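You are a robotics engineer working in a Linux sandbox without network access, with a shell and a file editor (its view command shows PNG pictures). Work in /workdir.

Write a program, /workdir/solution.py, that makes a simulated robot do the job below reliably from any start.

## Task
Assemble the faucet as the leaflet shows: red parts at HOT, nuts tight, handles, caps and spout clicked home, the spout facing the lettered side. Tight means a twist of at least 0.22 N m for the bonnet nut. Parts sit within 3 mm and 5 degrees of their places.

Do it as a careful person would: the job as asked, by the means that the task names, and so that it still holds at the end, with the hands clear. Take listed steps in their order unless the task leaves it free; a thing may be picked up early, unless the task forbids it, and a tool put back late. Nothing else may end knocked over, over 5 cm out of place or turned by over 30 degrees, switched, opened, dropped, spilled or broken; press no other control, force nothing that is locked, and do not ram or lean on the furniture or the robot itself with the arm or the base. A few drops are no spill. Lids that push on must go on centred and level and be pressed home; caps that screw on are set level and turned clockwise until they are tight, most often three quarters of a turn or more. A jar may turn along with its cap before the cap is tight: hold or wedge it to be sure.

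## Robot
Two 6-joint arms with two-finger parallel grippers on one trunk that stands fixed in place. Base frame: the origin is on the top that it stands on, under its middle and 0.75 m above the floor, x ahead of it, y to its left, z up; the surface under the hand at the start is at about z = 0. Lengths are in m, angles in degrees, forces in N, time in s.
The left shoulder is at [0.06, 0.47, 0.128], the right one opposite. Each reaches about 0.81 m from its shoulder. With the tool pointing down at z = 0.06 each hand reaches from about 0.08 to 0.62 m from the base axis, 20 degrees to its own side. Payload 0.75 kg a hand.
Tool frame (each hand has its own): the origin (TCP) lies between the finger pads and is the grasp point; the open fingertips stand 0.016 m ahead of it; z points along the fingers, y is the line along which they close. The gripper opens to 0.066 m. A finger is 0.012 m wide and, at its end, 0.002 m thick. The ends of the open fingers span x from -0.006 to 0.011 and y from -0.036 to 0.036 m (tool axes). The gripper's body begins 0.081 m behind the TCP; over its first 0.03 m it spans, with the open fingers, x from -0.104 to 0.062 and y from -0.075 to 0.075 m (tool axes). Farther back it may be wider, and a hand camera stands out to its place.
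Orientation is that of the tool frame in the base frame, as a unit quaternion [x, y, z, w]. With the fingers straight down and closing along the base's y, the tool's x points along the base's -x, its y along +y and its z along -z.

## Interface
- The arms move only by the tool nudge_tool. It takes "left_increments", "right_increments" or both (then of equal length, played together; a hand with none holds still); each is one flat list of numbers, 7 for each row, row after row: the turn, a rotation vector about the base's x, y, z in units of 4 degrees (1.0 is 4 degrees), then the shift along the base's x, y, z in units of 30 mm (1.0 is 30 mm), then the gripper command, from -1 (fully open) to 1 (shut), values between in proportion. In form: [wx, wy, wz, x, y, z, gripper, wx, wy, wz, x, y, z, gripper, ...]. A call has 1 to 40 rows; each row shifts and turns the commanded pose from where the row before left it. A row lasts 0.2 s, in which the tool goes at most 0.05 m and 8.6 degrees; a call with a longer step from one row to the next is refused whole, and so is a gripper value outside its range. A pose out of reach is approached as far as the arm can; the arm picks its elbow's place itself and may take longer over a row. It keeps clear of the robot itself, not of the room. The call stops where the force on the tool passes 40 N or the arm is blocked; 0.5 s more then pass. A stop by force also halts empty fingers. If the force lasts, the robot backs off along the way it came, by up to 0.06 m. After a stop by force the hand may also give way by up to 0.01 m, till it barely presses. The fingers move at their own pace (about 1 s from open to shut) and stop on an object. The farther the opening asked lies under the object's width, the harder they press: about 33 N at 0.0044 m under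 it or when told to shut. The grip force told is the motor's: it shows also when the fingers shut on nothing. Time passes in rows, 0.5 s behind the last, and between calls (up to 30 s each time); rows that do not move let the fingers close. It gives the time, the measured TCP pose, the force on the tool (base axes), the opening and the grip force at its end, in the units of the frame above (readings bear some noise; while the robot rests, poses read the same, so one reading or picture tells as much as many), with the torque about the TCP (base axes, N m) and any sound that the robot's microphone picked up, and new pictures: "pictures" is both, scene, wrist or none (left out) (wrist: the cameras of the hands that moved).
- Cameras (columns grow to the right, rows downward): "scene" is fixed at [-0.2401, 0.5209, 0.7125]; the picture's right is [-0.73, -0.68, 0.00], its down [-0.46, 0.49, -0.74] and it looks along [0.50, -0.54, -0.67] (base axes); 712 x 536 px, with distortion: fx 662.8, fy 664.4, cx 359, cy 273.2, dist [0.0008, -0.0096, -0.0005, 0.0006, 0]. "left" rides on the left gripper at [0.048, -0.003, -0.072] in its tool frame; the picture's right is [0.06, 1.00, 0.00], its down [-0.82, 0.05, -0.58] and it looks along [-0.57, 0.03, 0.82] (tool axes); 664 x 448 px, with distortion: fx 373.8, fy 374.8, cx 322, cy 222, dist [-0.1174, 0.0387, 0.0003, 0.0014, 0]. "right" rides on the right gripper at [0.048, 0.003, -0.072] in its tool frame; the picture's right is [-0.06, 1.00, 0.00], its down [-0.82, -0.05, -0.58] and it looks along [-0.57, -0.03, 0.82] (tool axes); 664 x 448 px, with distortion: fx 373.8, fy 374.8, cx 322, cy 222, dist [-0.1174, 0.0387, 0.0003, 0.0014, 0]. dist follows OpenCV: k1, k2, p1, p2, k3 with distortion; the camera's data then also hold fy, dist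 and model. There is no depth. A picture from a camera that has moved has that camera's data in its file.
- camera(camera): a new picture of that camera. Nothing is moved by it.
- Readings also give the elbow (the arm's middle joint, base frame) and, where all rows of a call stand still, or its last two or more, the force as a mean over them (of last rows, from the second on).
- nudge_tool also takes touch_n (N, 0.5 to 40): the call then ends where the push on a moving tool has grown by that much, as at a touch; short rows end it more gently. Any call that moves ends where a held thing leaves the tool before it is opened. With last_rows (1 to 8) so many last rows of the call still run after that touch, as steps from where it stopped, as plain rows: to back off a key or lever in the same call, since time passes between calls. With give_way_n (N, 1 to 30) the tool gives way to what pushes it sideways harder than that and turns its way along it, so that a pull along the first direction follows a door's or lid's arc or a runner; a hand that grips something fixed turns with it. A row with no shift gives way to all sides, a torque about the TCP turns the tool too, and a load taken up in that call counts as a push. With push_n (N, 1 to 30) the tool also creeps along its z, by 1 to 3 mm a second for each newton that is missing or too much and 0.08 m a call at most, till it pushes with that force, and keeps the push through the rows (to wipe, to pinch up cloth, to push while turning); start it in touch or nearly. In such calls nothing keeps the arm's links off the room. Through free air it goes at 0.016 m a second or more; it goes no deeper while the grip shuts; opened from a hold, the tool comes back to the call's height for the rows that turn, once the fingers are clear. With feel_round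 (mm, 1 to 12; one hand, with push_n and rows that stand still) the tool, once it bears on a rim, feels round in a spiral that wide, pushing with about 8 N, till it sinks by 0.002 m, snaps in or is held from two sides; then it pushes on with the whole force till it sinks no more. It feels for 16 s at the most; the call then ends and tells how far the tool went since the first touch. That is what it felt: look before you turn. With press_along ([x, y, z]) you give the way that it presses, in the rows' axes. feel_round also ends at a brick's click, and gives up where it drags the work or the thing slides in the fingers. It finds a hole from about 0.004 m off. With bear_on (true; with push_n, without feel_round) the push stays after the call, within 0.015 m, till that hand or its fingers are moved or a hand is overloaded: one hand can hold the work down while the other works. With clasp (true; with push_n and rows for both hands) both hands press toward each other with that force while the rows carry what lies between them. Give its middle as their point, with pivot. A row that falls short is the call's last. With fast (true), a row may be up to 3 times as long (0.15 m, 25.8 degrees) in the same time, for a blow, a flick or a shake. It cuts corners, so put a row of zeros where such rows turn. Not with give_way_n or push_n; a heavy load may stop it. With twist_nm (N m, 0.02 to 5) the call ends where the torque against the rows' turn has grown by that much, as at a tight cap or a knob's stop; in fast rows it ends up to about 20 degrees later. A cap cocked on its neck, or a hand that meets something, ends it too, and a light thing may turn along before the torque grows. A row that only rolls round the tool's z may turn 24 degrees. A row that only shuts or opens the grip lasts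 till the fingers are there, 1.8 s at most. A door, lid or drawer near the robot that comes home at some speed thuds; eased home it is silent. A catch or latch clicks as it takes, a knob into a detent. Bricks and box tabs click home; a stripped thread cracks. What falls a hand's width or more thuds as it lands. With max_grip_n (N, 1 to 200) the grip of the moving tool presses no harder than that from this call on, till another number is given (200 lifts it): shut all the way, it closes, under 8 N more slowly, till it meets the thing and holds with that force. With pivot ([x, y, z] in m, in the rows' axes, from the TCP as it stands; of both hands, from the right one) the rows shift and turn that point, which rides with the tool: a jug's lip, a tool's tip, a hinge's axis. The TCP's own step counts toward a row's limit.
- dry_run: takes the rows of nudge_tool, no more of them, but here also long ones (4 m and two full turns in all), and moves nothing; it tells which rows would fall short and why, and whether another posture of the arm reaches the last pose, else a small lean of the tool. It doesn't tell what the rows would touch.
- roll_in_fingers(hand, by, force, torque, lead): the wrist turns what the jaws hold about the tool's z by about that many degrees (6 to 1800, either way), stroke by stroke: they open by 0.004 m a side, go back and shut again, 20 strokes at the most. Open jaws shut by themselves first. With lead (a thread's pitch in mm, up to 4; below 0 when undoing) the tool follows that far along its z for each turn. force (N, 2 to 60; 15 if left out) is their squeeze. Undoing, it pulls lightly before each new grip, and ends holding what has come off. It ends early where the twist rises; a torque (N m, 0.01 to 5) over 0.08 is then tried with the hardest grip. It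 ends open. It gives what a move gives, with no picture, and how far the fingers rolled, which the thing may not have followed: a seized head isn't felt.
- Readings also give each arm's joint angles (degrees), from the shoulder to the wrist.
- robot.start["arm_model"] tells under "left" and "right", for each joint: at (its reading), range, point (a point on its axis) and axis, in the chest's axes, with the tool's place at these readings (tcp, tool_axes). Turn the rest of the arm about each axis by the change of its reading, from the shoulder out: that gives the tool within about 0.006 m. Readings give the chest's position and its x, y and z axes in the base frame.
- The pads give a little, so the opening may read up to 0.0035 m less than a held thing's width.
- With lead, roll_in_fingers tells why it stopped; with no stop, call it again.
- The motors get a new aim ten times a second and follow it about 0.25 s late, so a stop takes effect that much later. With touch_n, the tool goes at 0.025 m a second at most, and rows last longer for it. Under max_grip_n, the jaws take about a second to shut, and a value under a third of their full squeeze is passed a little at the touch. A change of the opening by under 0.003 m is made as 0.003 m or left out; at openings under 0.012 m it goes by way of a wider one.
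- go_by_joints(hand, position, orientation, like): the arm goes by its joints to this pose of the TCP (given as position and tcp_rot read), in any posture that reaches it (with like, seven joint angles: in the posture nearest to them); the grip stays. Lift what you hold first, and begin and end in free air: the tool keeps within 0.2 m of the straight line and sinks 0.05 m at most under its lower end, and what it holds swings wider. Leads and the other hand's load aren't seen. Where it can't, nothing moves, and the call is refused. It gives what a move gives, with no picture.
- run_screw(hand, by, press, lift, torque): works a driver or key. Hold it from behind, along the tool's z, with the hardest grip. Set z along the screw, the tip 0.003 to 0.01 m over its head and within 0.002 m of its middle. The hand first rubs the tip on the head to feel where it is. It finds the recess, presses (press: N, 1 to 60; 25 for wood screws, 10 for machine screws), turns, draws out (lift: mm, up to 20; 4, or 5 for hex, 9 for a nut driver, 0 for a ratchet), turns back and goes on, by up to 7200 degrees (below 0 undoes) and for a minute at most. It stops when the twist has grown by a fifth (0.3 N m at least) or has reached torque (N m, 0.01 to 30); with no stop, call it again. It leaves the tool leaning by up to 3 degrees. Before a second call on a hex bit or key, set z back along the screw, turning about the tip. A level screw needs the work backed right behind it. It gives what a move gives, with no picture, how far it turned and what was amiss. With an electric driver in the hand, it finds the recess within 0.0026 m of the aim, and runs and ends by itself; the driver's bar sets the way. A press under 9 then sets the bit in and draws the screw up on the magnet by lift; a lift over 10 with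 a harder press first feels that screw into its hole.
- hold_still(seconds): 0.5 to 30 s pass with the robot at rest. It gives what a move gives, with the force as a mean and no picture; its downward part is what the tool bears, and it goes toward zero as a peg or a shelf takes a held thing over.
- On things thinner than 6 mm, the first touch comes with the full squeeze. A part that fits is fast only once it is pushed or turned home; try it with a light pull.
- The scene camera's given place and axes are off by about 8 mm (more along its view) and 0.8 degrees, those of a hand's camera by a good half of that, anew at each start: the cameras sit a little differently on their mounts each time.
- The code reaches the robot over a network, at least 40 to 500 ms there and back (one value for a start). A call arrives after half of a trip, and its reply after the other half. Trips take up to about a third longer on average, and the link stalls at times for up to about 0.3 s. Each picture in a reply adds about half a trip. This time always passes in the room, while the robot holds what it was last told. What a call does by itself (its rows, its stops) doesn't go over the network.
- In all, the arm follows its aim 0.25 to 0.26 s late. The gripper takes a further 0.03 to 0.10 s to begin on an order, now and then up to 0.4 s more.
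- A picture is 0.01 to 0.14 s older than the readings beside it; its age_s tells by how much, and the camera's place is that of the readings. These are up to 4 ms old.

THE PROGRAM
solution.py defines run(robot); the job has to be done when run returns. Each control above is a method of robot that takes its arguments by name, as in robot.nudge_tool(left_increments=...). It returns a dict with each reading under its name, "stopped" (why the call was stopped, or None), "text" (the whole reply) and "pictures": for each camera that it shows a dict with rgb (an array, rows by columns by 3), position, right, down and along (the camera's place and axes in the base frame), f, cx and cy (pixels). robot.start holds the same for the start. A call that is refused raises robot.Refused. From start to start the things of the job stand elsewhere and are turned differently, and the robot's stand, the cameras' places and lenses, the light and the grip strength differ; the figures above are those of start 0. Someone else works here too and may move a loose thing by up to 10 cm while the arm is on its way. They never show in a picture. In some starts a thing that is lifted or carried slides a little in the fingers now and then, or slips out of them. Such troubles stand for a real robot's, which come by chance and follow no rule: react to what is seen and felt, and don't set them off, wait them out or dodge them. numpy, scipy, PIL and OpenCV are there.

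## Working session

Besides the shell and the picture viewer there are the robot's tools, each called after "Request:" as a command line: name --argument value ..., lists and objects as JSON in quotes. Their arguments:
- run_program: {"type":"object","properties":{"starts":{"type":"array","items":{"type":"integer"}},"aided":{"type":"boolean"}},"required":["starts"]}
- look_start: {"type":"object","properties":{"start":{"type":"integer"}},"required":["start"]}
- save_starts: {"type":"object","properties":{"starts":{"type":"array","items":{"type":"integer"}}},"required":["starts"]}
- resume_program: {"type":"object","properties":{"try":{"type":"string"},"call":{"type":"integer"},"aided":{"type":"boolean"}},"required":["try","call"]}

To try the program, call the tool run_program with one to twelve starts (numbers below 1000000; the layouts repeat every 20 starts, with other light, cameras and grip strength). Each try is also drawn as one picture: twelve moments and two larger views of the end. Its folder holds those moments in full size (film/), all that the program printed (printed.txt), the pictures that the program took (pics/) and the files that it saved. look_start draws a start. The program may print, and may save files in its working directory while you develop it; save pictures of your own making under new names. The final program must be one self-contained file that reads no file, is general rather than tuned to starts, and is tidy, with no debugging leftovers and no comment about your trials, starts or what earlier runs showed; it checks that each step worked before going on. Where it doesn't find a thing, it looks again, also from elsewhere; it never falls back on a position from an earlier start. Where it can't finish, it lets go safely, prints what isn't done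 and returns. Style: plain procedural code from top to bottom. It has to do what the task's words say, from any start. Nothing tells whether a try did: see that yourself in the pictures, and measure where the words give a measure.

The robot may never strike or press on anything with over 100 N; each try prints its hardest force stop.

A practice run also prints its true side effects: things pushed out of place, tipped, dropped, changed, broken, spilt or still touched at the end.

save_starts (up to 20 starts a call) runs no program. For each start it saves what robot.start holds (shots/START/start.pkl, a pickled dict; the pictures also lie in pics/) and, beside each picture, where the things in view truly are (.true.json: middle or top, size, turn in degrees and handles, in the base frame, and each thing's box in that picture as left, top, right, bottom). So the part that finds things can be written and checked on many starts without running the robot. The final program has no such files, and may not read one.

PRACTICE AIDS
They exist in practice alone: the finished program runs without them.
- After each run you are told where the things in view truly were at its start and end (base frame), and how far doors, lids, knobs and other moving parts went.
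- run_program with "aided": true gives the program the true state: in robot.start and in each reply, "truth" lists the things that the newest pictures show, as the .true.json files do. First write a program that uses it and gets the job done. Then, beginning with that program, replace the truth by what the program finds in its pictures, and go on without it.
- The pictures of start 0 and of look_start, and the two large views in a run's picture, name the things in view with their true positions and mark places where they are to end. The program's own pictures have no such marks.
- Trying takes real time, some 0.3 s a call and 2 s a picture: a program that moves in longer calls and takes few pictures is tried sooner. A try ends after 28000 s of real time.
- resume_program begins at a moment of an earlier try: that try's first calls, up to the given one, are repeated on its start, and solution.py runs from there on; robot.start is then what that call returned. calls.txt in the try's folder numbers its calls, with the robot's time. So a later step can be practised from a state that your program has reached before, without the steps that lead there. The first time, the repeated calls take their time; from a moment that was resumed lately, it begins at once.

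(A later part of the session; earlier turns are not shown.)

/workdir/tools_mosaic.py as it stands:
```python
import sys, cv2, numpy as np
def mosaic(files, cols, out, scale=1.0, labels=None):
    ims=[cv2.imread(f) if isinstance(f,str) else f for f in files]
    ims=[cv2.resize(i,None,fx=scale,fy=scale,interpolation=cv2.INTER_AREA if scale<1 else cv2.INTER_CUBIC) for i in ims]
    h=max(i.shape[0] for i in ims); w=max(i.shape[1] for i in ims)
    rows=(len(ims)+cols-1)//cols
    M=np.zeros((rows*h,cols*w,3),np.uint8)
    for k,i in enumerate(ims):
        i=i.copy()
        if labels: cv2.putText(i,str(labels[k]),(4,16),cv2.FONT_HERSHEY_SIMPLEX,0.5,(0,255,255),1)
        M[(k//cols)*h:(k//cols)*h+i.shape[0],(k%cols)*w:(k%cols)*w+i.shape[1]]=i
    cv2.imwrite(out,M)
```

View /workdir/tmp/sc0.png

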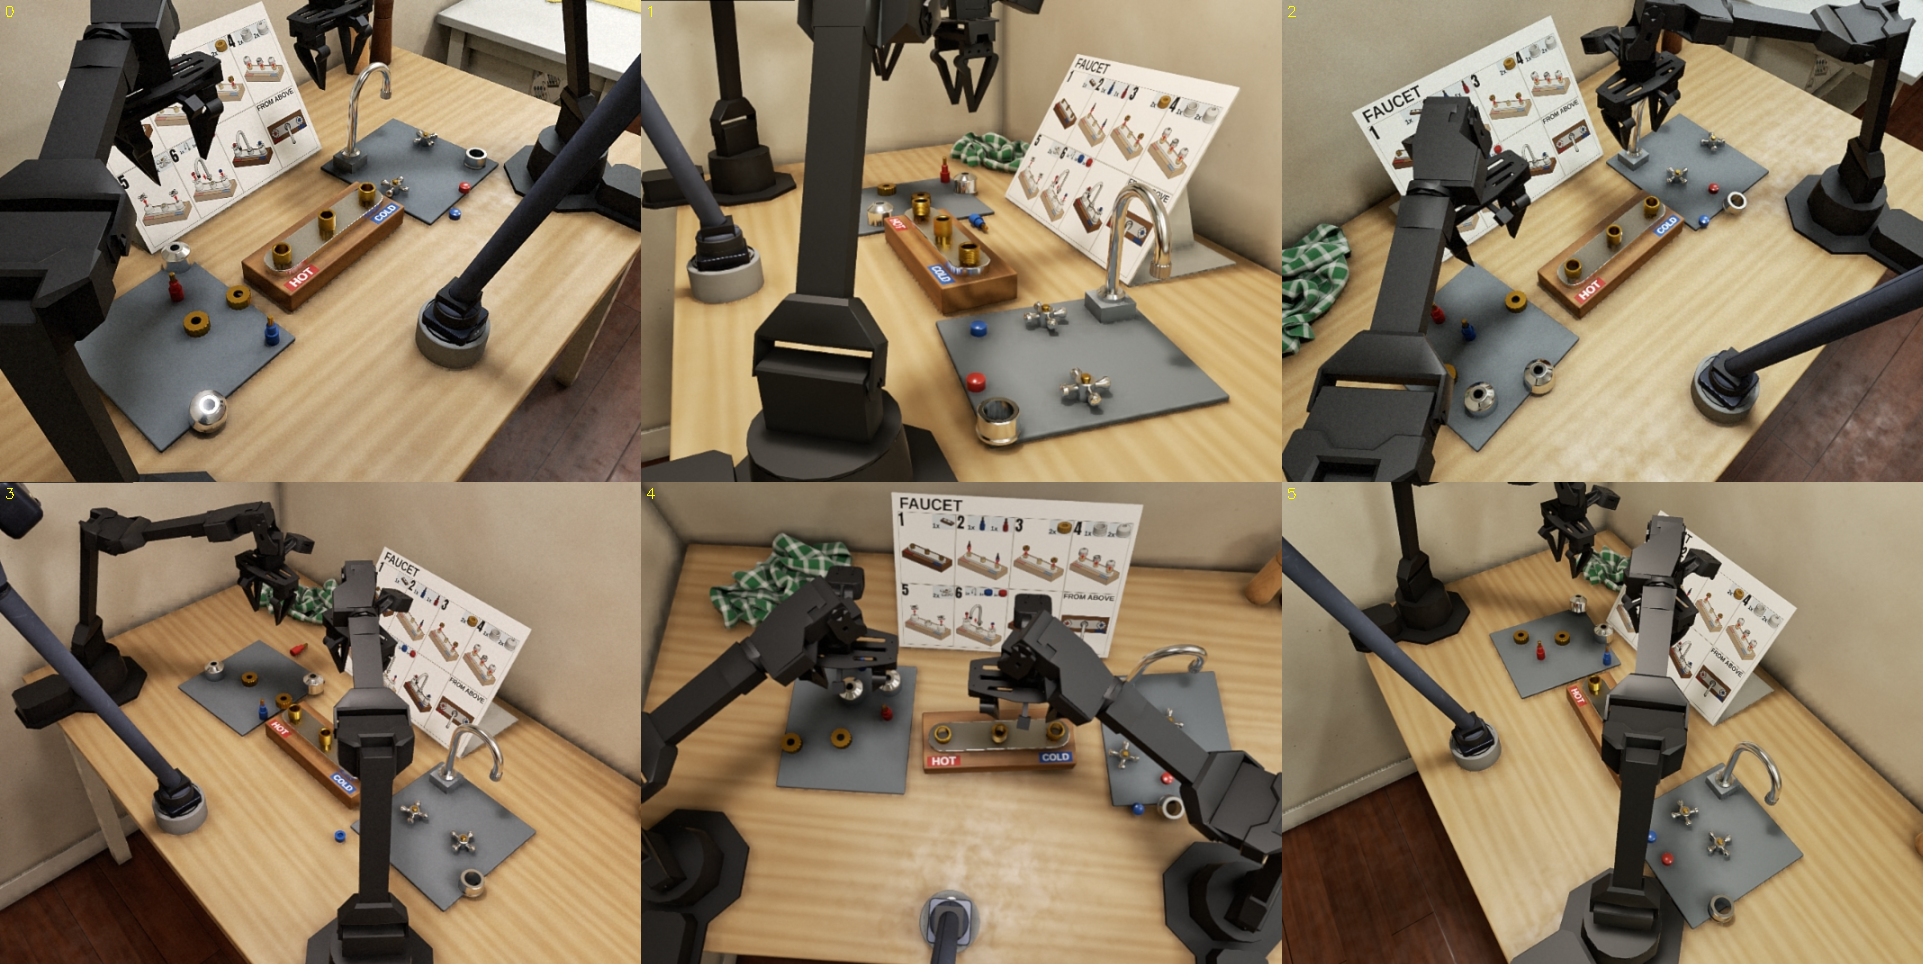

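View /workdir/tmp/sc6.png

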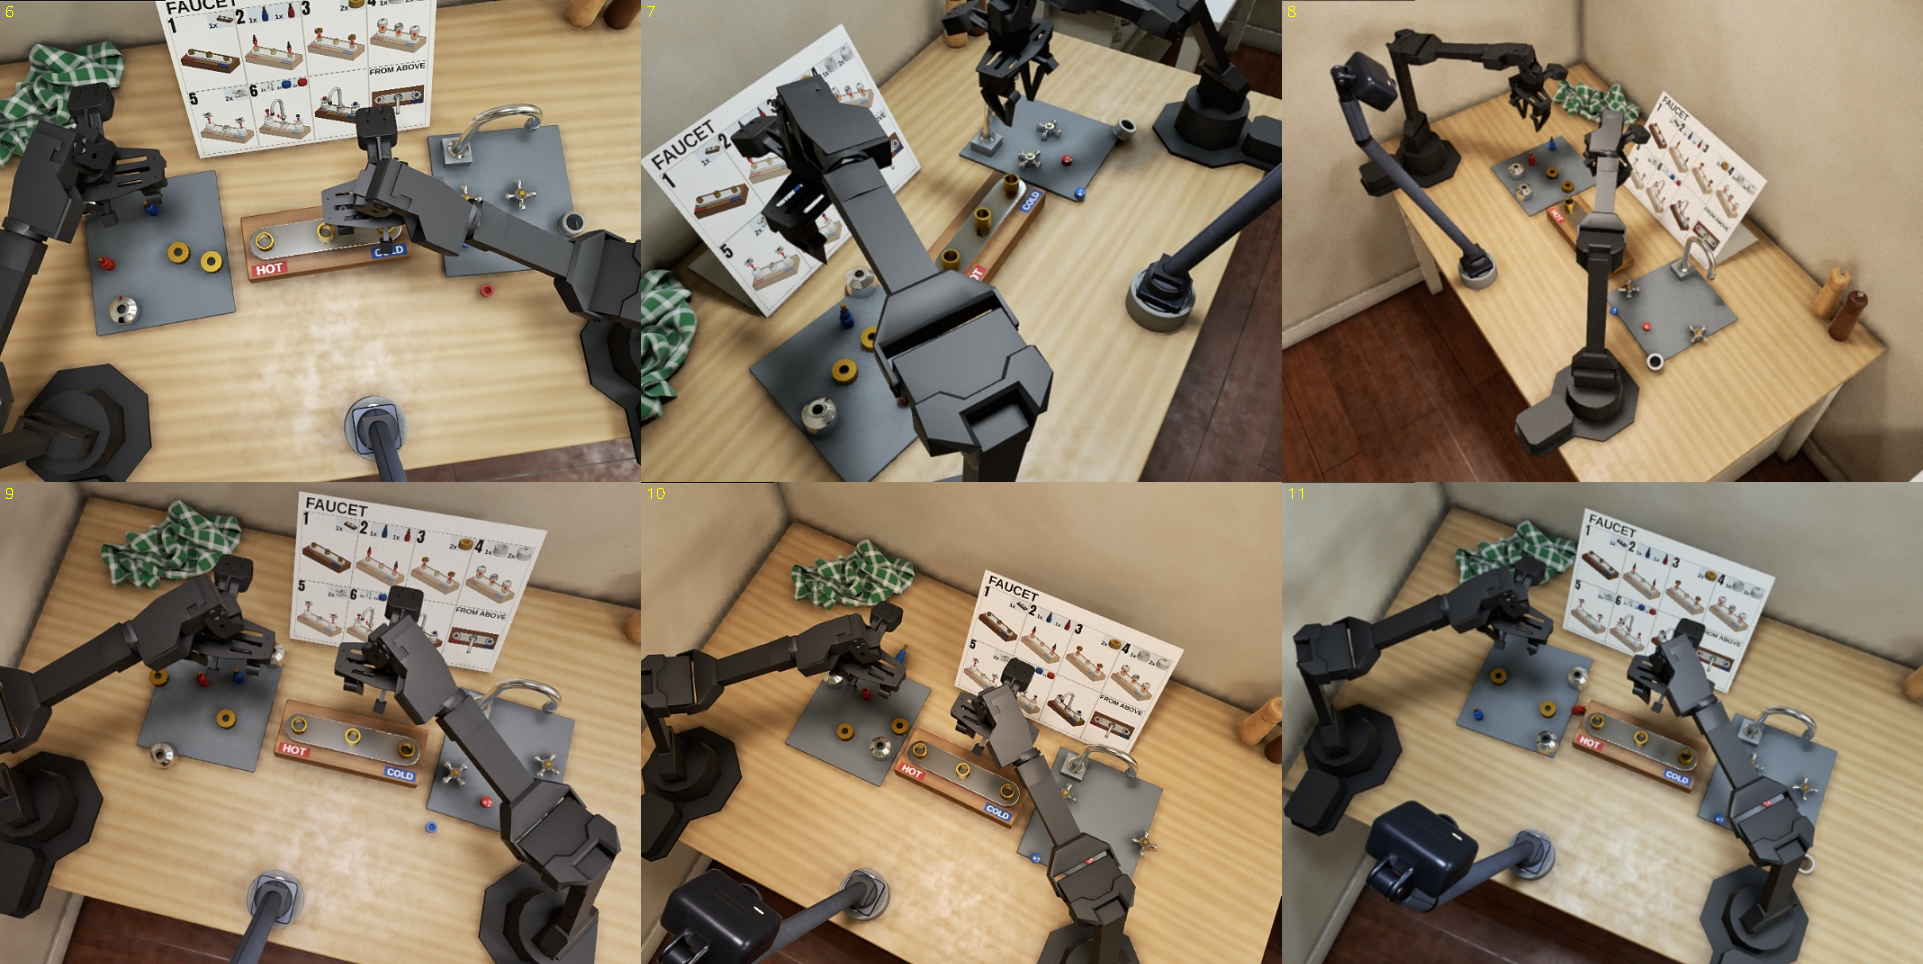

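View /workdir/tmp/sc12.png

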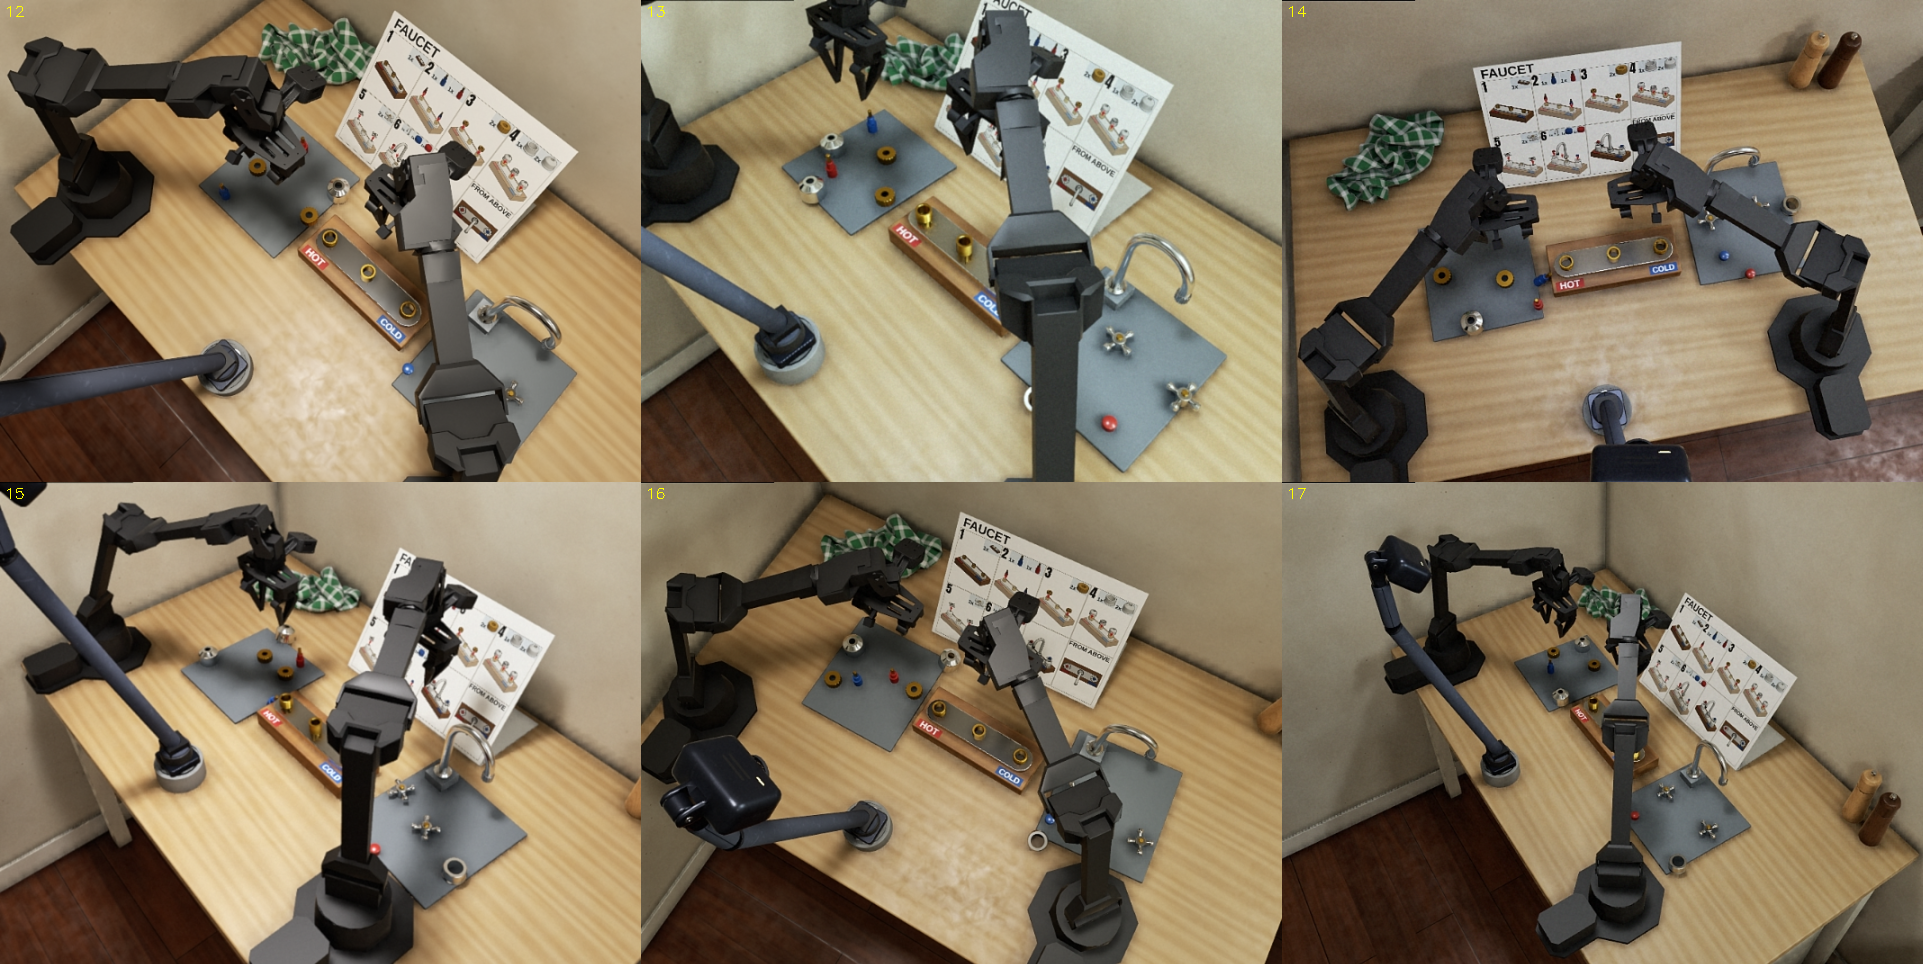

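```bash
cd /workdir; python3 - <<'E'
import json
for i in range(16,20):
    T={}
    for c in ['scene','left','right']:
        for t in json.load(open(f'/workdir/shots/{i}/pics/000_{c}.true.json'))['things']:
            if 'yaw' not in t: print(t); continue
            T[(t['name'],tuple(t['centre']))]=t
    print('---',i)
    print('; '.join(f"{k[0].replace('faucet ','')} {t['centre']} y{t['yaw']:.0f}"+(f" T{t['tilt']}" if t['tilt'] else '') for k,t in sorted(T.items())))
import pickle
for i in range(20):
    s=pickle.load(open(f'/workdir/shots/{i}/start.pkl','rb'))
    print(i,s['left_position'],s['right_position'],s['scene']['position'],s['scene']['rgb'].shape,s['scene']['f'],s['left']['rgb'].shape,s['left']['f'],s['left']['dist'][:2], s['arm_model']['left']['point'][0])
E
```

```text
{'name': 'checked towel', 'centre': [0.591, 0.354, 0.019], 'corners': [[0.487, 0.451, 0.003], [0.668, 0.211, 0.019], [0.699, 0.244, 0.012], [0.557, 0.483, 0.001]], 'top_z': 0.06, 'own_corners': [[0.552, 0.456, 0.001], [0.499, 0.361, 0.001], [0.669, 0.301, 0.01], [0.672, 0.335, 0.001]], 'lies_open': 0.22, 'box': [199, 35, 335, 107]}
{'name': 'checked towel', 'centre': [0.591, 0.354, 0.019], 'corners': [[0.487, 0.451, 0.003], [0.668, 0.211, 0.019], [0.699, 0.244, 0.012], [0.557, 0.483, 0.001]], 'top_z': 0.06, 'own_corners': [[0.552, 0.456, 0.001], [0.499, 0.361, 0.001], [0.669, 0.301, 0.01], [0.672, 0.335, 0.001]], 'lies_open': 0.22, 'box': [376, 187, 623, 331]}
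{'name': 'checked towel', 'centre': [0.591, 0.354, 0.019], 'corners': [[0.487, 0.451, 0.003], [0.668, 0.211, 0.019], [0.699, 0.244, 0.012], [0.557, 0.483, 0.001]], 'top_z': 0.06, 'own_corners': [[0.552, 0.456, 0.001], [0.499, 0.361, 0.001], [0.669, 0.301, 0.01], [0.672, 0.335, 0.001]], 'lies_open': 0.22}
--- 16
bell cover [0.342, 0.259, 0.026] y-132; bell cover [0.421, 0.046, 0.022] y-81 T12; bonnet nut [0.248, 0.255, 0.016] y84; bonnet nut [0.315, 0.078, 0.016] y-128; cold index cap [0.203, -0.324, 0.015] y-136; cold valve [0.272, 0.203, 0.035] y97; cross handle [0.249, -0.506, 0.021] y112; cross handle [0.277, -0.346, 0.021] y-133; body [0.282, -0.108, 0.04] y-93; leaflet [0.571, -0.083, 0.133] y-89; trim board [0.299, -0.418, 0.015] y-86; valve board [0.295, 0.17, 0.004] y-90; gooseneck spout [0.387, -0.387, 0.104] y4 T3; hot valve [0.319, 0.134, 0.035] y106; spout sleeve [0.149, -0.322, 0.017] y-178 T15
--- 17
bell cover [0.265, 0.139, 0.026] y-28; bell cover [0.439, 0.301, 0.026] y-131; bonnet nut [0.345, 0.321, 0.016] y-93; bonnet nut [0.422, 0.205, 0.016] y-135; cold valve [0.299, 0.258, 0.035] y146; cross handle [0.324, -0.296, 0.021] y-91; cross handle [0.343, -0.445, 0.021] y-95; body [0.31, -0.07, 0.04] y-90; leaflet [0.614, -0.119, 0.133] y-87; trim board [0.322, -0.366, 0.015] y-91; valve board [0.349, 0.234, 0.004] y-93; gooseneck spout [0.412, -0.344, 0.104] y-1 T3; hot index cap [0.217, -0.311, 0.015] y-47; hot valve [0.528, 0.167, 0.01] y-95 T90; spout sleeve [0.223, -0.48, 0.02] y90
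--- 18
bell cover [0.261, 0.178, 0.026] y162; bell cover [0.318, 0.294, 0.026] y3; bonnet nut [0.376, 0.148, 0.016] y-31; bonnet nut [0.387, 0.319, 0.016] y-126; cold index cap [0.205, -0.285, 0.011] y-27 T34; cold valve [0.338, 0.225, 0.035] y84; cross handle [0.328, -0.472, 0.021] y67; cross handle [0.332, -0.314, 0.021] y-89; body [0.31, -0.07, 0.04] y-90; leaflet [0.615, -0.07, 0.133] y-90; trim board [0.34, -0.359, 0.015] y-92; valve board [0.357, 0.224, 0.004] y-85; gooseneck spout [0.431, -0.337, 0.104] y-2 T3; hot index cap [0.256, -0.341, 0.015] y-92; hot valve [0.255, 0.283, 0.035] y-171; spout sleeve [0.251, -0.443, 0.02] y-54
--- 19
bell cover [0.4, 0.25, 0.026] y-120; bell cover [0.487, 0.287, 0.023] y82 T14; bonnet nut [0.315, 0.219, 0.016] y139; bonnet nut [0.341, 0.41, 0.016] y164; cold index cap [0.225, -0.159, 0.015] y139; cold valve [0.227, 0.335, 0.035] y100; cross handle [0.346, -0.291, 0.021] y-90; cross handle [0.346, -0.196, 0.021] y-90; body [0.31, 0.03, 0.04] y-90; trim board [0.346, -0.266, 0.015] y-90; valve board [0.345, 0.32, 0.004] y-90; gooseneck spout [0.436, -0.241, 0.104] y0 T3; hot index cap [0.185, -0.264, 0.007] y100 T180; hot valve [0.444, 0.344, 0.035] y85; spout sleeve [0.407, -0.37, 0.02] y37Traceback (most recent call last):
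  File "<stdin>", line 13, in <module>
KeyError: 'scene'
```

```bash
cd /workdir; python3 - <<'E'
import pickle
for i in range(20):
    s=pickle.load(open(f'/workdir/shots/{i}/start.pkl','rb'))
    P=s['pictures']
    print(i,s['left_position'],s['right_position'],P['scene']['position'],P['scene']['rgb'].shape,P['scene']['f'],P['left']['rgb'].shape,P['left']['f'],P['left']['dist'][:2], s['arm_model']['left']['point'][0], s['chest position'])
E
cat > solution.py <<'E'
import numpy as np, os, pickle
from scipy.spatial.transform import Rotation as Rot

DOWN = Rot.from_quat([0, 1, 0, 0])
def short(r):
    return {k: v for k, v in r.items() if k not in ('pictures', 'text', 'truth', 'arm_model')}

def run(robot):
    print(os.getcwd(), os.listdir('.'), os.path.exists('/workdir/tools_mosaic.py'))
    st = {'r': robot.start}
    def move(hand, p, R, grip=-1, pics='wrist', **kw):
        r = st['r']
        p0 = np.array(r[hand + '_position']); R0 = Rot.from_quat(r[hand + '_tcp_rot'])
        d = np.array(p) - p0; w = (R * R0.inv()).as_rotvec(degrees=True)
        n = int(max(1, np.ceil(np.linalg.norm(d) / 0.03), np.ceil(np.linalg.norm(w) / 6)))
        rows = list(np.r_[w / n / 4, d / n / 0.03, grip]) * n
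        r = robot.nudge_tool(**{hand + '_increments': [float(x) for x in rows]}, pictures=pics, **kw)
        st['r'] = r
        print(hand, 'aim', np.round(p, 4), 'err mm', np.round((np.array(r[hand + '_position']) - p) * 1000, 1), 'rot', np.round((Rot.from_quat(r[hand + '_tcp_rot']) * R.inv()).as_rotvec(degrees=True), 2), r['stopped'], r['t'], r[hand + '_contact_force'])
        return r
    def rot(yaw=0, pitch=0):
        return Rot.from_euler('z', yaw, degrees=True) * Rot.from_euler('y', -pitch, degrees=True) * DOWN
    r = move('left', [0.25, 0.30, 0.25], rot())
    print(r['text']); print(r.keys()); print({k: v for k, v in r['pictures']['left'].items() if k != 'rgb'})
    r = move('right', [0.40, -0.02, 0.27], rot(0, 25))
    r = move('right', [0.45, -0.12, 0.25], rot(0, 25))
    r = move('right', [0.45, -0.02, 0.25], rot(0, 25))
    r = move('right', [0.45, 0.08, 0.25], rot(0, 25))
    r = move('right', [0.41, 0.08, 0.16], rot(0, 25))
    r = move('right', [0.41, -0.02, 0.16], rot(0, 25))
    r = move('right', [0.41, -0.12, 0.16], rot(0, 25))
    r = move('right', [0.23, -0.02, 0.16], rot(0, 0))
    r = move('right', [0.24, -0.12, 0.10], rot(0, 0))
    r = move('right', [0.24, -0.02, 0.11], rot(0, 0))
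    r = move('right', [0.24, -0.22, 0.10], rot(0, 0))
    r = move('right', [0.25, -0.214, 0.07], rot(0, 0))
    r = move('right', [0.16, -0.30, 0.07], rot(0, 0))
    r = move('right', [0.19, -0.39, 0.07], rot(0, 0))
    r = move('right', [0.20, -0.30, 0.25], rot(0, -20))
    r = move('left', [0.25, 0.23, 0.10], rot())
    r = move('left', [0.33, 0.219, 0.09], rot())
    r = move('left', [0.39, 0.171, 0.09], rot())
    r = move('left', [0.26, 0.16, 0.09], rot())
    r = move('left', [0.16, 0.178, 0.09], rot())
    r = move('left', [0.24, 0.08, 0.11], rot())
    r = move('left', [0.25, 0.25, 0.25], rot(0, -20))
    print(r['text'])
    print(r['truth'])
    r = robot.camera(camera='scene')
    print(r.keys(), r['text'])
E
```

```text
0 [0.286, 0.2096, 0.2944] [0.3347, -0.1167, 0.2617] [-0.2401  0.5209  0.7125] (536, 712, 3) 662.8 (448, 664, 3) 373.8 [-0.1174  0.0387] [0.06, 0.47, -0.048] [-0.0001, 0.0001, 0.128]
1 [0.3055, 0.1792, 0.2629] [0.3391, -0.1026, 0.2616] [ 0.0197 -0.8858  0.4163] (536, 712, 3) 706.3 (448, 664, 3) 373.8 [-0.1174  0.0387] [0.06, 0.47, -0.048] [0.0, 0.0002, 0.128]
2 [0.3147, 0.1626, 0.2627] [0.3261, -0.1376, 0.2625] [-0.0985  0.381   0.8447] (536, 712, 3) 599.1 (448, 664, 3) 373.8 [-0.1174  0.0387] [0.06, 0.47, -0.048] [-0.0001, 0.0, 0.1279]
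3 [0.3303, 0.1294, 0.2618] [0.3273, -0.1354, 0.2625] [-0.3079 -0.8024  1.0133] (536, 712, 3) 719.9 (448, 664, 3) 373.8 [-0.1174  0.0387] [0.06, 0.47, -0.048] [0.0001, 0.0001, 0.128]
4 [0.3185, 0.1551, 0.2631] [0.2783, -0.0821, 0.2827] [-0.0112 -0.026   1.0171] (536, 712, 3) 617.7 (448, 664, 3) 373.8 [-0.1174  0.0387] [0.06, 0.47, -0.048] [-0.0001, -0.0001, 0.128]
5 [0.3201, 0.1515, 0.2629] [0.3244, -0.1423, 0.2868] [-0.093  -0.6529  0.8859] (536, 712, 3) 557.9 (448, 664, 3) 373.8 [-0.1174  0.0387] [0.06, 0.47, -0.048] [0.0003, 0.0001, 0.1279]
6 [0.3576, 0.3016, 0.2633] [0.2865, -0.0459, 0.2612] [0.0743 0.0538 1.0967] (536, 712, 3) 712.2 (448, 664, 3) 373.8 [-0.1174  0.0387] [0.06, 0.47, -0.048] [0.0001, 0.0, 0.128]
7 [0.3617, 0.3042, 0.2635] [0.2889, -0.029, 0.2614] [-0.0199  0.6206  0.8012] (536, 712, 3) 668.4 (448, 664, 3) 373.8 [-0.1174  0.0387] [0.06, 0.47, -0.048] [0.0001, -0.0, 0.1278]
8 [0.2992, 0.1903, 0.2626] [0.3393, -0.1044, 0.2617] [-0.3094 -1.0152  1.4248] (536, 712, 3) 719.9 (448, 664, 3) 373.8 [-0.1174  0.0387] [0.06, 0.47, -0.048] [-0.0002, 0.0, 0.128]
9 [0.3261, 0.14, 0.2623] [0.338, -0.1059, 0.2617] [ 0.038  -0.0783  1.0556] (536, 712, 3) 613.2 (448, 664, 3) 373.8 [-0.1174  0.0387] [0.06, 0.47, -0.048] [0.0, -0.0002, 0.1281]
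10 [0.3274, 0.1353, 0.2628] [0.3322, -0.123, 0.2623] [-0.0648 -0.2448  1.3759] (536, 712, 3) 719.9 (448, 664, 3) 373.8 [-0.1174  0.0387] [0.06, 0.47, -0.048] [-0.0001, 0.0002, 0.128]
11 [0.3202, 0.152, 0.2834] [0.3209, -0.1503, 0.2624] [-0.1564 -0.2413  1.3881] (536, 712, 3) 719.9 (448, 664, 3) 373.8 [-0.1174  0.0387] [0.06, 0.47, -0.048] [-0.0001, 0.0, 0.1281]
12 [0.2619, 0.126, 0.3055] [0.341, -0.0966, 0.2609] [ 0.031  -0.2493  1.0275] (536, 712, 3) 592.9 (448, 664, 3) 373.8 [-0.1174  0.0387] [0.06, 0.47, -0.048] [-0.0002, 0.0001, 0.1281]
13 [0.3077, 0.1751, 0.2629] [0.3422, -0.0926, 0.2614] [-0.117  -0.5335  0.8663] (536, 712, 3) 679.1 (448, 664, 3) 373.8 [-0.1174  0.0387] [0.06, 0.47, -0.048] [-0.0, 0.0002, 0.1282]
14 [0.3283, 0.1339, 0.2621] [0.3273, -0.1361, 0.2627] [-0.0911  0.0321  1.3888] (536, 712, 3) 719.9 (448, 664, 3) 373.8 [-0.1174  0.0387] [0.06, 0.47, -0.048] [-0.0001, -0.0002, 0.128]
15 [0.2857, 0.0496, 0.2607] [0.372, -0.2798, 0.2631] [-0.3104 -0.8749  1.0171] (536, 712, 3) 719.9 (448, 664, 3) 373.8 [-0.1174  0.0387] [0.06, 0.47, -0.048] [0.0001, -0.0, 0.1279]
16 [0.3315, 0.1267, 0.2628] [0.3314, -0.126, 0.262] [-0.16   -0.3291  1.3539] (536, 712, 3) 719.9 (448, 664, 3) 373.8 [-0.1174  0.0387] [0.06, 0.47, -0.048] [-0.0002, 0.0001, 0.1279]
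17 [0.2579, 0.1327, 0.2974] [0.3485, -0.0655, 0.261] [-0.3462 -1.0277  1.3705] (536, 712, 3) 719.9 (448, 664, 3) 373.8 [-0.1174  0.0387] [0.06, 0.47, -0.048] [0.0, 0.0, 0.128]
18 [0.3106, 0.1707, 0.2631] [0.3282, -0.1335, 0.2626] [-0.3101  0.507   0.5359] (536, 712, 3) 719.9 (448, 664, 3) 373.8 [-0.1174  0.0387] [0.06, 0.47, -0.048] [-0.0, -0.0001, 0.1279]
19 [0.3086, 0.2836, 0.3079] [0.3004, -0.47, 0.3259] [-0.1154 -0.6035  0.8088] (536, 712, 3) 615.6 (448, 664, 3) 373.8 [-0.1174  0.0387] [0.06, 0.47, -0.048] [0.0, -0.0001, 0.128]
```

Request:
run_program --starts '[0]' --aided true

```text
start 0: the program ran to its end; ended at 37 s after 24 calls; force stops 0; side effects: none; picture: runs/002_start0/film.png
truly, at the start (base frame, m): faucet body middle [0.26, -0.02, 0.04], turned -90.0 degrees; hot valve middle [0.354, 0.219, 0.035], turned -68.0 degrees; bell cover middle [0.415, 0.171, 0.026], turned -165.0 degrees; cold valve middle [0.185, 0.178, 0.035], turned 103.0 degrees; bell cover middle [0.158, 0.317, 0.024], turned -9.0 degrees; spout sleeve middle [0.206, -0.391, 0.02], turned -83.0 degrees; bonnet nut middle [0.279, 0.159, 0.016], turned 32.0 degrees; cross handle middle [0.268, -0.214, 0.021], turned 102.0 degrees; hot index cap middle [0.174, -0.305, 0.015], turned -168.0 degrees; bonnet nut middle [0.285, 0.235, 0.016], turned -23.0 degrees; cross handle middle [0.319, -0.381, 0.021], turned -112.0 degrees; cold index cap middle [0.15, -0.238, 0.007], turned 45.0 degrees; gooseneck spout middle [0.388, -0.277, 0.104], turned 1.0 degrees; faucet valve board middle [0.295, 0.27, 0.004], turned -90.0 degrees; faucet leaflet middle [0.565, -0.023, 0.133], turned -90.0 degrees; faucet trim board middle [0.298, -0.304, 0.015], turned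 -89.0 degrees
truly, at the end (base frame, m): faucet body middle [0.26, -0.02, 0.04], turned -90.0 degrees; hot valve middle [0.354, 0.219, 0.035], turned -68.0 degrees; bell cover middle [0.415, 0.171, 0.026], turned -165.0 degrees; cold valve middle [0.185, 0.178, 0.035], turned 103.0 degrees; bell cover middle [0.158, 0.317, 0.024], turned -9.0 degrees; spout sleeve middle [0.206, -0.391, 0.02], turned -83.0 degrees; bonnet nut middle [0.279, 0.159, 0.016], turned 32.0 degrees; cross handle middle [0.309, -0.288, 0.021], turned 100.0 degrees; hot index cap middle [0.174, -0.305, 0.015], turned -168.0 degrees; bonnet nut middle [0.285, 0.235, 0.016], turned -23.0 degrees; cross handle middle [0.319, -0.381, 0.021], turned -112.0 degrees; cold index cap middle [0.15, -0.238, 0.007], turned 45.0 degrees; gooseneck spout middle [0.388, -0.277, 0.104], turned 1.0 degrees; faucet valve board middle [0.295, 0.27, 0.004], turned -90.0 degrees; faucet trim board middle [0.298, -0.304, 0.015], turned -89.0 degrees; faucet leaflet middle [0.565, -0.023, 0.133], turned -90.0 degrees
's z of: [210.0, -130.0]
chest position: [-0.0001, 0.0001, 0.128]
chest axes: [[1.0, 0.0, 0.0], [0.0, 1.0, 0.0], [0.0, 0.0, 1.0]]
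[{'name': 'faucet body', 'centre': [0.26, -0.02, 0.04], 'size': [0.28, 0.11, 0.08], 'yaw': -90.0, 'tilt': 0, 'foot_top_z': [0.0, 0.08]}, {'name': 'hot valve', 'centre': [0.354, 0.219, 0.035], 'size': [0.02, 0.02, 0.054], 'yaw': -68.0, 'tilt': 0, 'foot_top_z': [0.008, 0.062]}, {'name': 'bell cover', 'centre': [0.415, 0.171, 0.026], 'size': [0.049, 0.049, 0.035], 'yaw': -165.0, 'tilt': 0, 'foot_top_z': [0.008, 0.043]}, {'name': 'cold valve', 'centre': [0.185, 0.178, 0.035], 'size': [0.02, 0.02, 0.054], 'yaw': 103.0, 'tilt': 0, 'foot_top_z': [0.008, 0.062]}, {'name': 'bell cover', 'centre': [0.158, 0.317, 0.024], 'size': [0.049, 0.049, 0.035], 'yaw': -9.0, 'tilt': 18, 'foot_top_z': [-0.001, 0.049]}, {'name': 'spout sleeve', 'centre': [0.206, -0.391, 0.02], 'size': [0.042, 0.042, 0.024], 'yaw': -83.0, 'tilt': 0, 'foot_top_z': [0.008, 0.032]}, {'name': 'bonnet nut', 'centre': [0.279, 0.159, 0.016], 'size': [0.038, 0.038, 0.016], 'yaw': 32.0, 'tilt': 0, 'foot_top_z': [0.008, 0.024]}, {'name': 'cross handle', 'centre': [0.309, -0.288, 0.021], 'size': [0.056, 0.056, 0.026], 'yaw': 100.0, 'tilt': 0, 'foot_top_z': [0.008, 0.035]}, {'name': 'hot index cap', 'centre': [0.174, -0.305, 0.015], 'size': [0.021, 0.021, 0.014], 'yaw': -168.0, 'tilt': 0, 'foot_top_z': [0.008, 0.022]}, {'name': 'bonnet nut', 'centre': [0.285, 0.235, 0.016], 'size': [0.038, 0.038, 0.016], 'yaw': -23.0, 'tilt': 0, 'foot_top_z': [0.008, 0.024]}, {'name': 'cross handle', 'centre': [0.319, -0.381, 0.021], 'size': [0.056, 0.056, 0.026], 'yaw': -112.0, 'tilt': 0, 'foot_top_z': [0.008, 0.035]}, {'name': 'cold index cap', 'centre': [0.15, -0.238, 0.007], 'size': [0.021, 0.021, 0.014], 'yaw': 45.0, 'tilt': 0, 'foot_top_z': [0.0, 0.014]}, {'name': 'gooseneck spout', 'centre': [0.388, -0.277, 0.104], 'size': [0.036, 0.129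, 0.19], 'yaw': 1.0, 'tilt': 3, 'foot_top_z': [0.006, 0.202]}, {'name': 'faucet valve board', 'centre': [0.295, 0.27, 0.004], 'size': [0.24, 0.26, 0.008], 'yaw': -90.0, 'tilt': 0, 'foot_top_z': [0.0, 0.008]}, {'name': 'faucet trim board', 'centre': [0.298, -0.304, 0.015], 'size': [0.24, 0.26, 0.03], 'yaw': -89.0, 'tilt': 0, 'foot_top_z': [0.0, 0.03]}, {'name': 'faucet leaflet', 'centre': [0.565, -0.023, 0.133], 'size': [0.42, 0.193, 0.265], 'yaw': -90.0, 'tilt': 0, 'foot_top_z': [0.0, 0.265]}]
dict_keys(['stopped', 'text', 'taken', 'truth', 'pictures']) taken
```

```bash
cd /workdir; ls runs/002_start0 runs/002_start0/*/ | head -100; head -c 7000 runs/002_start0/printed.txt; cat runs/002_start0/calls.txt | cut -c1-200
```

```text
runs/002_start0:
calls.txt
film
film.png
pics
printed.txt
solution.py

runs/002_start0/film/:
00_0s.png
01_6s.png
02_6s.png
03_13s.png
04_19s.png
05_25s.png
06_25s.png
07_31s.png
08_37s.png
09_37s.png
10_37s.png
11_37s.png

runs/002_start0/pics/:
000_left.json
000_left.png
000_right.json
000_right.png
000_scene.json
000_scene.png
001_left.json
001_left.png
002_right.json
002_right.png
003_right.json
003_right.png
004_right.json
004_right.png
006_right.json
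006_right.png
007_right.json
007_right.png
008_right.json
008_right.png
009_right.json
009_right.png
010_right.json
010_right.png
012_right.json
012_right.png
013_right.json
013_right.png
014_right.json
014_right.png
016_right.json
016_right.png
017_right.json
017_right.png
018_right.json
018_right.png
019_right.json
019_right.png
021_left.json
021_left.png
022_left.json
022_left.png
023_left.json
023_left.png
024_left.json
024_left.png
026_left.json
026_left.png
027_left.json
027_left.png
028_left.json
028_left.png
030_scene.json
030_scene.png
/workdir/runs/002_start0 ['.link', 'solution.py', 'printed.txt', 'pics'] True
left aim [0.25 0.3  0.25] err mm [ 1.7 -1.8  1.2] rot [ 0.46  0.46 -0.23] None 1.4 [1.0, -1.8, 2.3]
t: 1.4
left_position: [0.2517, 0.2982, 0.2512]
left_tcp_rot: [0.002, 1.0, 0.004, -0.004]
left_contact_force: [1.0, -1.8, 2.3]
left_ft_torque: [0.06, 0.03, -0.01]
left_grip_width: 0.066
left_grip_force: 0.0
left_joint angles: [41.9, -18.6, 0.0, 104.9, 0.0, 94.5, 41.7]
left_elbow: [0.0307, 0.496, 0.4311]
right_position: [0.3345, -0.1169, 0.2617]
right_tcp_rot: [-0.002, 1.0, -0.005, -0.004]
right_contact_force: [1.1, 1.5, 1.9]
right_ft_torque: [-0.07, 0.03, -0.02]
right_grip_width: 0.066
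right_grip_force: 0.1
right_joint angles: [52.1, 20.0, 0.0, 56.1, 0.0, 104.6, 51.9]
right_elbow: [0.1572, -0.345, 0.3901]
left joints allow a turn about the tool's z of: [210.0, -130.0]
chest position: [-0.0001, 0.0001, 0.128]
chest axes: [[1.0, 0.0, 0.0], [0.0, 1.0, 0.0], [0.0, 0.0, 1.0]]
dict_keys(['stopped', 'text', 't', 'left_position', 'left_tcp_rot', 'left_contact_force', 'left_ft_torque', 'left_grip_width', 'left_grip_force', 'left_joint angles', 'left_elbow', 'right_position', 'right_tcp_rot', 'right_contact_force', 'right_ft_torque', 'right_grip_width', 'right_grip_force', 'right_joint angles', 'right_elbow', "left joints allow a turn about the tool's z of", 'chest position', 'chest axes', 'truth', 'pictures'])
{'position': array([0.2047, 0.2952, 0.3224]), 'right': array([-0.0573,  0.9984,  0.008 ]), 'down': array([0.8219, 0.0426, 0.5681]), 'along': array([ 0.5667,  0.0391, -0.823 ]), 'f': 373.8, 'cx': 322.0, 'cy': 222.0, 'fy': 374.8, 'dist': array([-0.1174,  0.0387,  0.0003,  0.0014,  0.    ]), 'model': 'radial', 'age_s': 0.024}
right aim [ 0.4  -0.02  0.27] err mm [-5.8 -9.2  2.6] rot [0.22 1.68 0.05] None 3.1 [-1.4, -2.8, -0.4]
right aim [ 0.45 -0.12  0.25] err mm [  1.3   4.7 -16.8] rot [-1.33  1.35  0.17] None 4.7 [3.1, 3.7, 2.2]
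right aim [ 0.45 -0.02  0.25] err mm [ -1.8 -22.1   8.6] rot [ 0.87 -1.01  0.31] None 6.2 [-0.8, -2.7, -1.3]
right aim [0.45 0.08 0.25] err mm [  -2.  -120.3    8.9] rot [ 1.12 -1.24  0.25] None 7.1 [-0.5, -1.6, -0.4]
right aim [0.41 0.08 0.16] err mm [  34.1 -113.3   91.1] rot [ 0.93 -1.13  0.56] None 8.0 [-0.4, -1.3, 0.7]
right aim [ 0.41 -0.02  0.16] err mm [  0.7   1.  -21.2] rot [-1.39  0.76 -0.07] None 9.6 [4.3, 5.9, 1.1]
right aim [ 0.41 -0.12  0.16] err mm [1.7 2.1 9.7] rot [ 0.41 -0.18 -0.26] None 11.1 [3.0, 2.4, 0.4]
right aim [ 0.23 -0.02  0.16] err mm [-0.7 -5.1 14.2] rot [ 1.15 -1.26 -0.69] None 13.2 [-2.3, -4.2, -1.8]
right aim [ 0.24 -0.12  0.1 ] err mm [-3.1  3.3 -7.9] rot [-1.38  0.8   0.  ] None 14.9 [1.8, 2.4, 0.3]
right aim [ 0.24 -0.02  0.11] err mm [ 1.9 -3.9  7.8] rot [ 1.26 -0.34 -0.23] None 16.4 [-1.2, -3.9, -0.9]
right aim [ 0.24 -0.22  0.1 ] err mm [-0.2  3.3 -2.1] rot [-0.69  0.46  0.34] None 18.6 [1.3, 2.3, 0.9]
right aim [ 0.25  -0.214  0.07 ] err mm [-0.7  0.  10.1] rot [ 1.15 -1.03 -0.23] None 19.5 [-0.1, 1.1, 1.0]
right aim [ 0.16 -0.3   0.07] err mm [ 1.2  0.2 -5.1] rot [-0.34  0.46  0.11] None 21.2 [1.1, 2.3, -0.5]
right aim [ 0.19 -0.39  0.07] err mm [-2.   1.5  2. ] rot [0.34 0.   0.11] None 22.7 [2.5, 1.5, -0.1]
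right aim [ 0.2  -0.3   0.25] err mm [ 1.2 -4.5 -3. ] rot [ 0.09 -0.3  -0.13] None 24.8 [-1.2, -2.0, -1.8]
left aim [0.25 0.23 0.1 ] err mm [-0.3  1.8  5.5] rot [-1.03 -0.92  0.11] None 26.7 [0.1, 0.0, 1.5]
left aim [0.33  0.219 0.09 ] err mm [-4.   1.1 -6.7] rot [ 0.23  0.23 -0.34] None 28.1 [-1.6, 2.4, -1.2]
left aim [0.39  0.171 0.09 ] err mm [ 1.8  0.5 -1.3] rot [0.46 0.46 0.11] None 29.5 [-2.7, 3.0, -0.3]
left aim [0.26 0.16 0.09] err mm [ 2.  -1.  -5.7] rot [1.03 0.46 0.23] None 31.2 [0.8, -2.1, -0.4]
left aim [0.16  0.178 0.09 ] err mm [ 1.4 -2.2  3.2] rot [ 0.11 -0.57  0.23] None 32.8 [1.6, -2.5, 0.3]
left aim [0.24 0.08 0.11] err mm [-4.7  3.3  5. ] rot [-1.15 -0.8  -0.23] None 34.5 [-0.7, 2.5, -0.1]
left aim [0.25 0.25 0.25] err mm [ 3.2 -5.9 -9.7] rot [1.06 1.56 0.05] None 36.8 [-0.5, -0.8, -1.9]
t: 36.8
left_position: [0.2532, 0.2441, 0.2403]
left_tcp_rot: [-0.002, 0.982, 0.009, -0.187]
left_contact_force: [-0.5, -0.8, -1.9]
left_ft_torque: [-0.05, -0.06, 0.03]
left_grip_width: 0.066
left_grip_force: 0.1
left_joint angles: [40.7, -1.5, 0.0, 92.2, 13.7, 106.1, 42.7]
left_elbow: [0.0991, 0.436, 0.4289]
right_position: [0.2021, -0.3027, 0.2492]
right_tcp_rot: [-0.001, 0.985, 0.002, -0.171]
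right_contact_force: [-0.8, -0.9, -0.2]
right_ft_torque: [0.04, -0.06, -0.01]
right_grip_width: 0.066
right_grip_force: 0.1
right_joint angles: [38.5, -17.3, 0.0, 106.3, 12.8, 106.1, 40.3]
right_elbow: [0.0349, -0.4899, 0.4321]
left joints allow a turn about the tool's z of: [210.0, -130.0]
chest position: [-0.0001, 0.0001, 0.128]
chest axes: [[1.0, 0.0, 0.0], [0.0, 1.0, 0.0], [0.0, 0.0, 1.0]]
[{'name': 'faucet body', 'centre': [0.26, -0.02, 0.04], 'size': [0.28, 0.11, 0.08], 'yaw': -90.0, 'tilt': 0, 'foot_top_z': [0.0, 0.08]}, {'name': 'hot valve', 'centre': [0.354, 0.219, 0.035], 'size': [0.02, 0.02, 0.054], 'yaw': -68.0, 'tilt': 0, 'foot_top_z': [0.008, 0.062]}, {'name': 'bell cover', 'centre': [0.415, 0.171, 0.026], 'size': [0.049, 0.049, 0.035], 'yaw': -165.0, 'tilt': 0, 'foot_top_z': [0.008, 0.043]}, {'name': 'cold valve', 'centre': [0.185, 0.178, 0.035], 'size': [0.02, 0.02, 0.054], 'yaw': 103.0, 'tilt': 0, 'foot_top_z': [0.008, 0.062]}, {'name': 'bell cover', 'centre': [0.158, 0.317, 0.024], 'size': [0.049, 0.049, 0.035], 'yaw': -9.0, 'tilt': 18, 'foot_top_z': [-0.001, 0.049]}, {'name': 'spout sleeve', 'centre': [0.206, -0.391, 0.02], 'size': [0.042, 0.042, 0.024], 'yaw': -83.0, 'tilt': 0, 'foot_top_z': [0.008, 0.032]}, {'name': 'bonnet nut', 'centre': [0.279, 0.159, 0.016], 'size': [0.038, 0.038, 0.016], 'yaw': 32.0, 'tilt': 0, 'foot_top_z': [0.008, 0.024]}, {'name': 'cross handle', 'centre': [0.309, -0.288, 0.021], 'size': [0.056, 0.056, 0.026], 'yaw': 100.0, 'tilt': 0, 'foot_top_z': [0.008, 0.035]}, {'name': 'hot index cap', 'centre': [0.174, -0.305, 0.015], 'size': [0.021, 0.021, 0.014], 'yaw': -168.0, 'tilt': 0, 'foot_top_z': [0.008, 0.022]}, {'name': 'bonnet nut', 'centre': [0.285, 0.235, 0.016], 'size': [0.038, 0.038, 0.016], 'yaw': -23.0, 'tilt': 0, 'foot_top_z':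 [0.008, 0.024]}, {'name': 'cross handle', 'centre': [0.319, -0.381, 0.021], 'size': [0.056, 0.056, 0.026], 'yaw': -112.0, 'tilt': 0, 'foot_top_z': [0.008, 0.035]}, {'name': 'cold index cap', 'centre': [0.15, -0.238, 0.007], 'size': [0.021, 0.021, 0.014], 'yaw': 45.0, 'tilt': 0, 'foot_top_z': [0.0, 0.014]}, {'name': 'gooseneck spout', 'centre': [0.388, -0.277, 0.104], 'size': [0.036, 0.129, 0.19], 'yaw': 1.0, 'tilt': 3, 'foot_top_z': [0.006, 0.202]}, {'name': 'faucet valve board', 'centre': [0.295, 0.27, 0.004], 'size': [0.24, 0.26, 0.008], 'yaw': -90.0, 'tilt': 0, 'foot_top_z': [0.0, 0.008]}, {'name': 'faucet trim board', 'centre': [0.298, -0.304, 0.015], 'size': [0.24, 0.26, 0.03], 'yaw': -89.0, 'tilt': 0, 'foot_top_z': [0.0, 0.03]}, {'name': 'faucet leaflet'1 1.4 s nudge_tool
2 3.1 s nudge_tool
3 4.7 s nudge_tool
4 6.2 s nudge_tool
5 7.1 s nudge_tool
6 8.0 s nudge_tool
7 9.6 s nudge_tool
8 11.1 s nudge_tool
9 13.2 s nudge_tool
10 14.9 s nudge_tool
11 16.4 s nudge_tool
12 18.6 s nudge_tool
13 19.5 s nudge_tool
14 21.2 s nudge_tool
15 22.7 s nudge_tool
16 24.8 s nudge_tool
17 26.7 s nudge_tool
18 28.1 s nudge_tool
19 29.5 s nudge_tool
20 31.2 s nudge_tool
21 32.8 s nudge_tool
22 34.5 s nudge_tool
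23 36.8 s nudge_tool
24 37.2 s camera
```

```bash
cd /workdir; python3 -c "
from tools_mosaic import *
import glob
f=sorted(glob.glob('runs/002_start0/pics/0*_right.png'))[1:]
ims=[cv2.rotate(cv2.imread(x),cv2.ROTATE_180) for x in f]
l=[x.split('/')[-1] for x in f]
mosaic(ims[:6],3,'tmp/a.png',1,l[:6])
mosaic(ims[6:],3,'tmp/b.png',1,l[6:])
f=sorted(glob.glob('runs/002_start0/pics/0*_left.png'))[1:]
ims=[cv2.rotate(cv2.imread(x),cv2.ROTATE_180) for x in f]
l=[x.split('/')[-1] for x in f]
mosaic(ims,3,'tmp/c.png',1,l)
"
```

```text
(no output)
```

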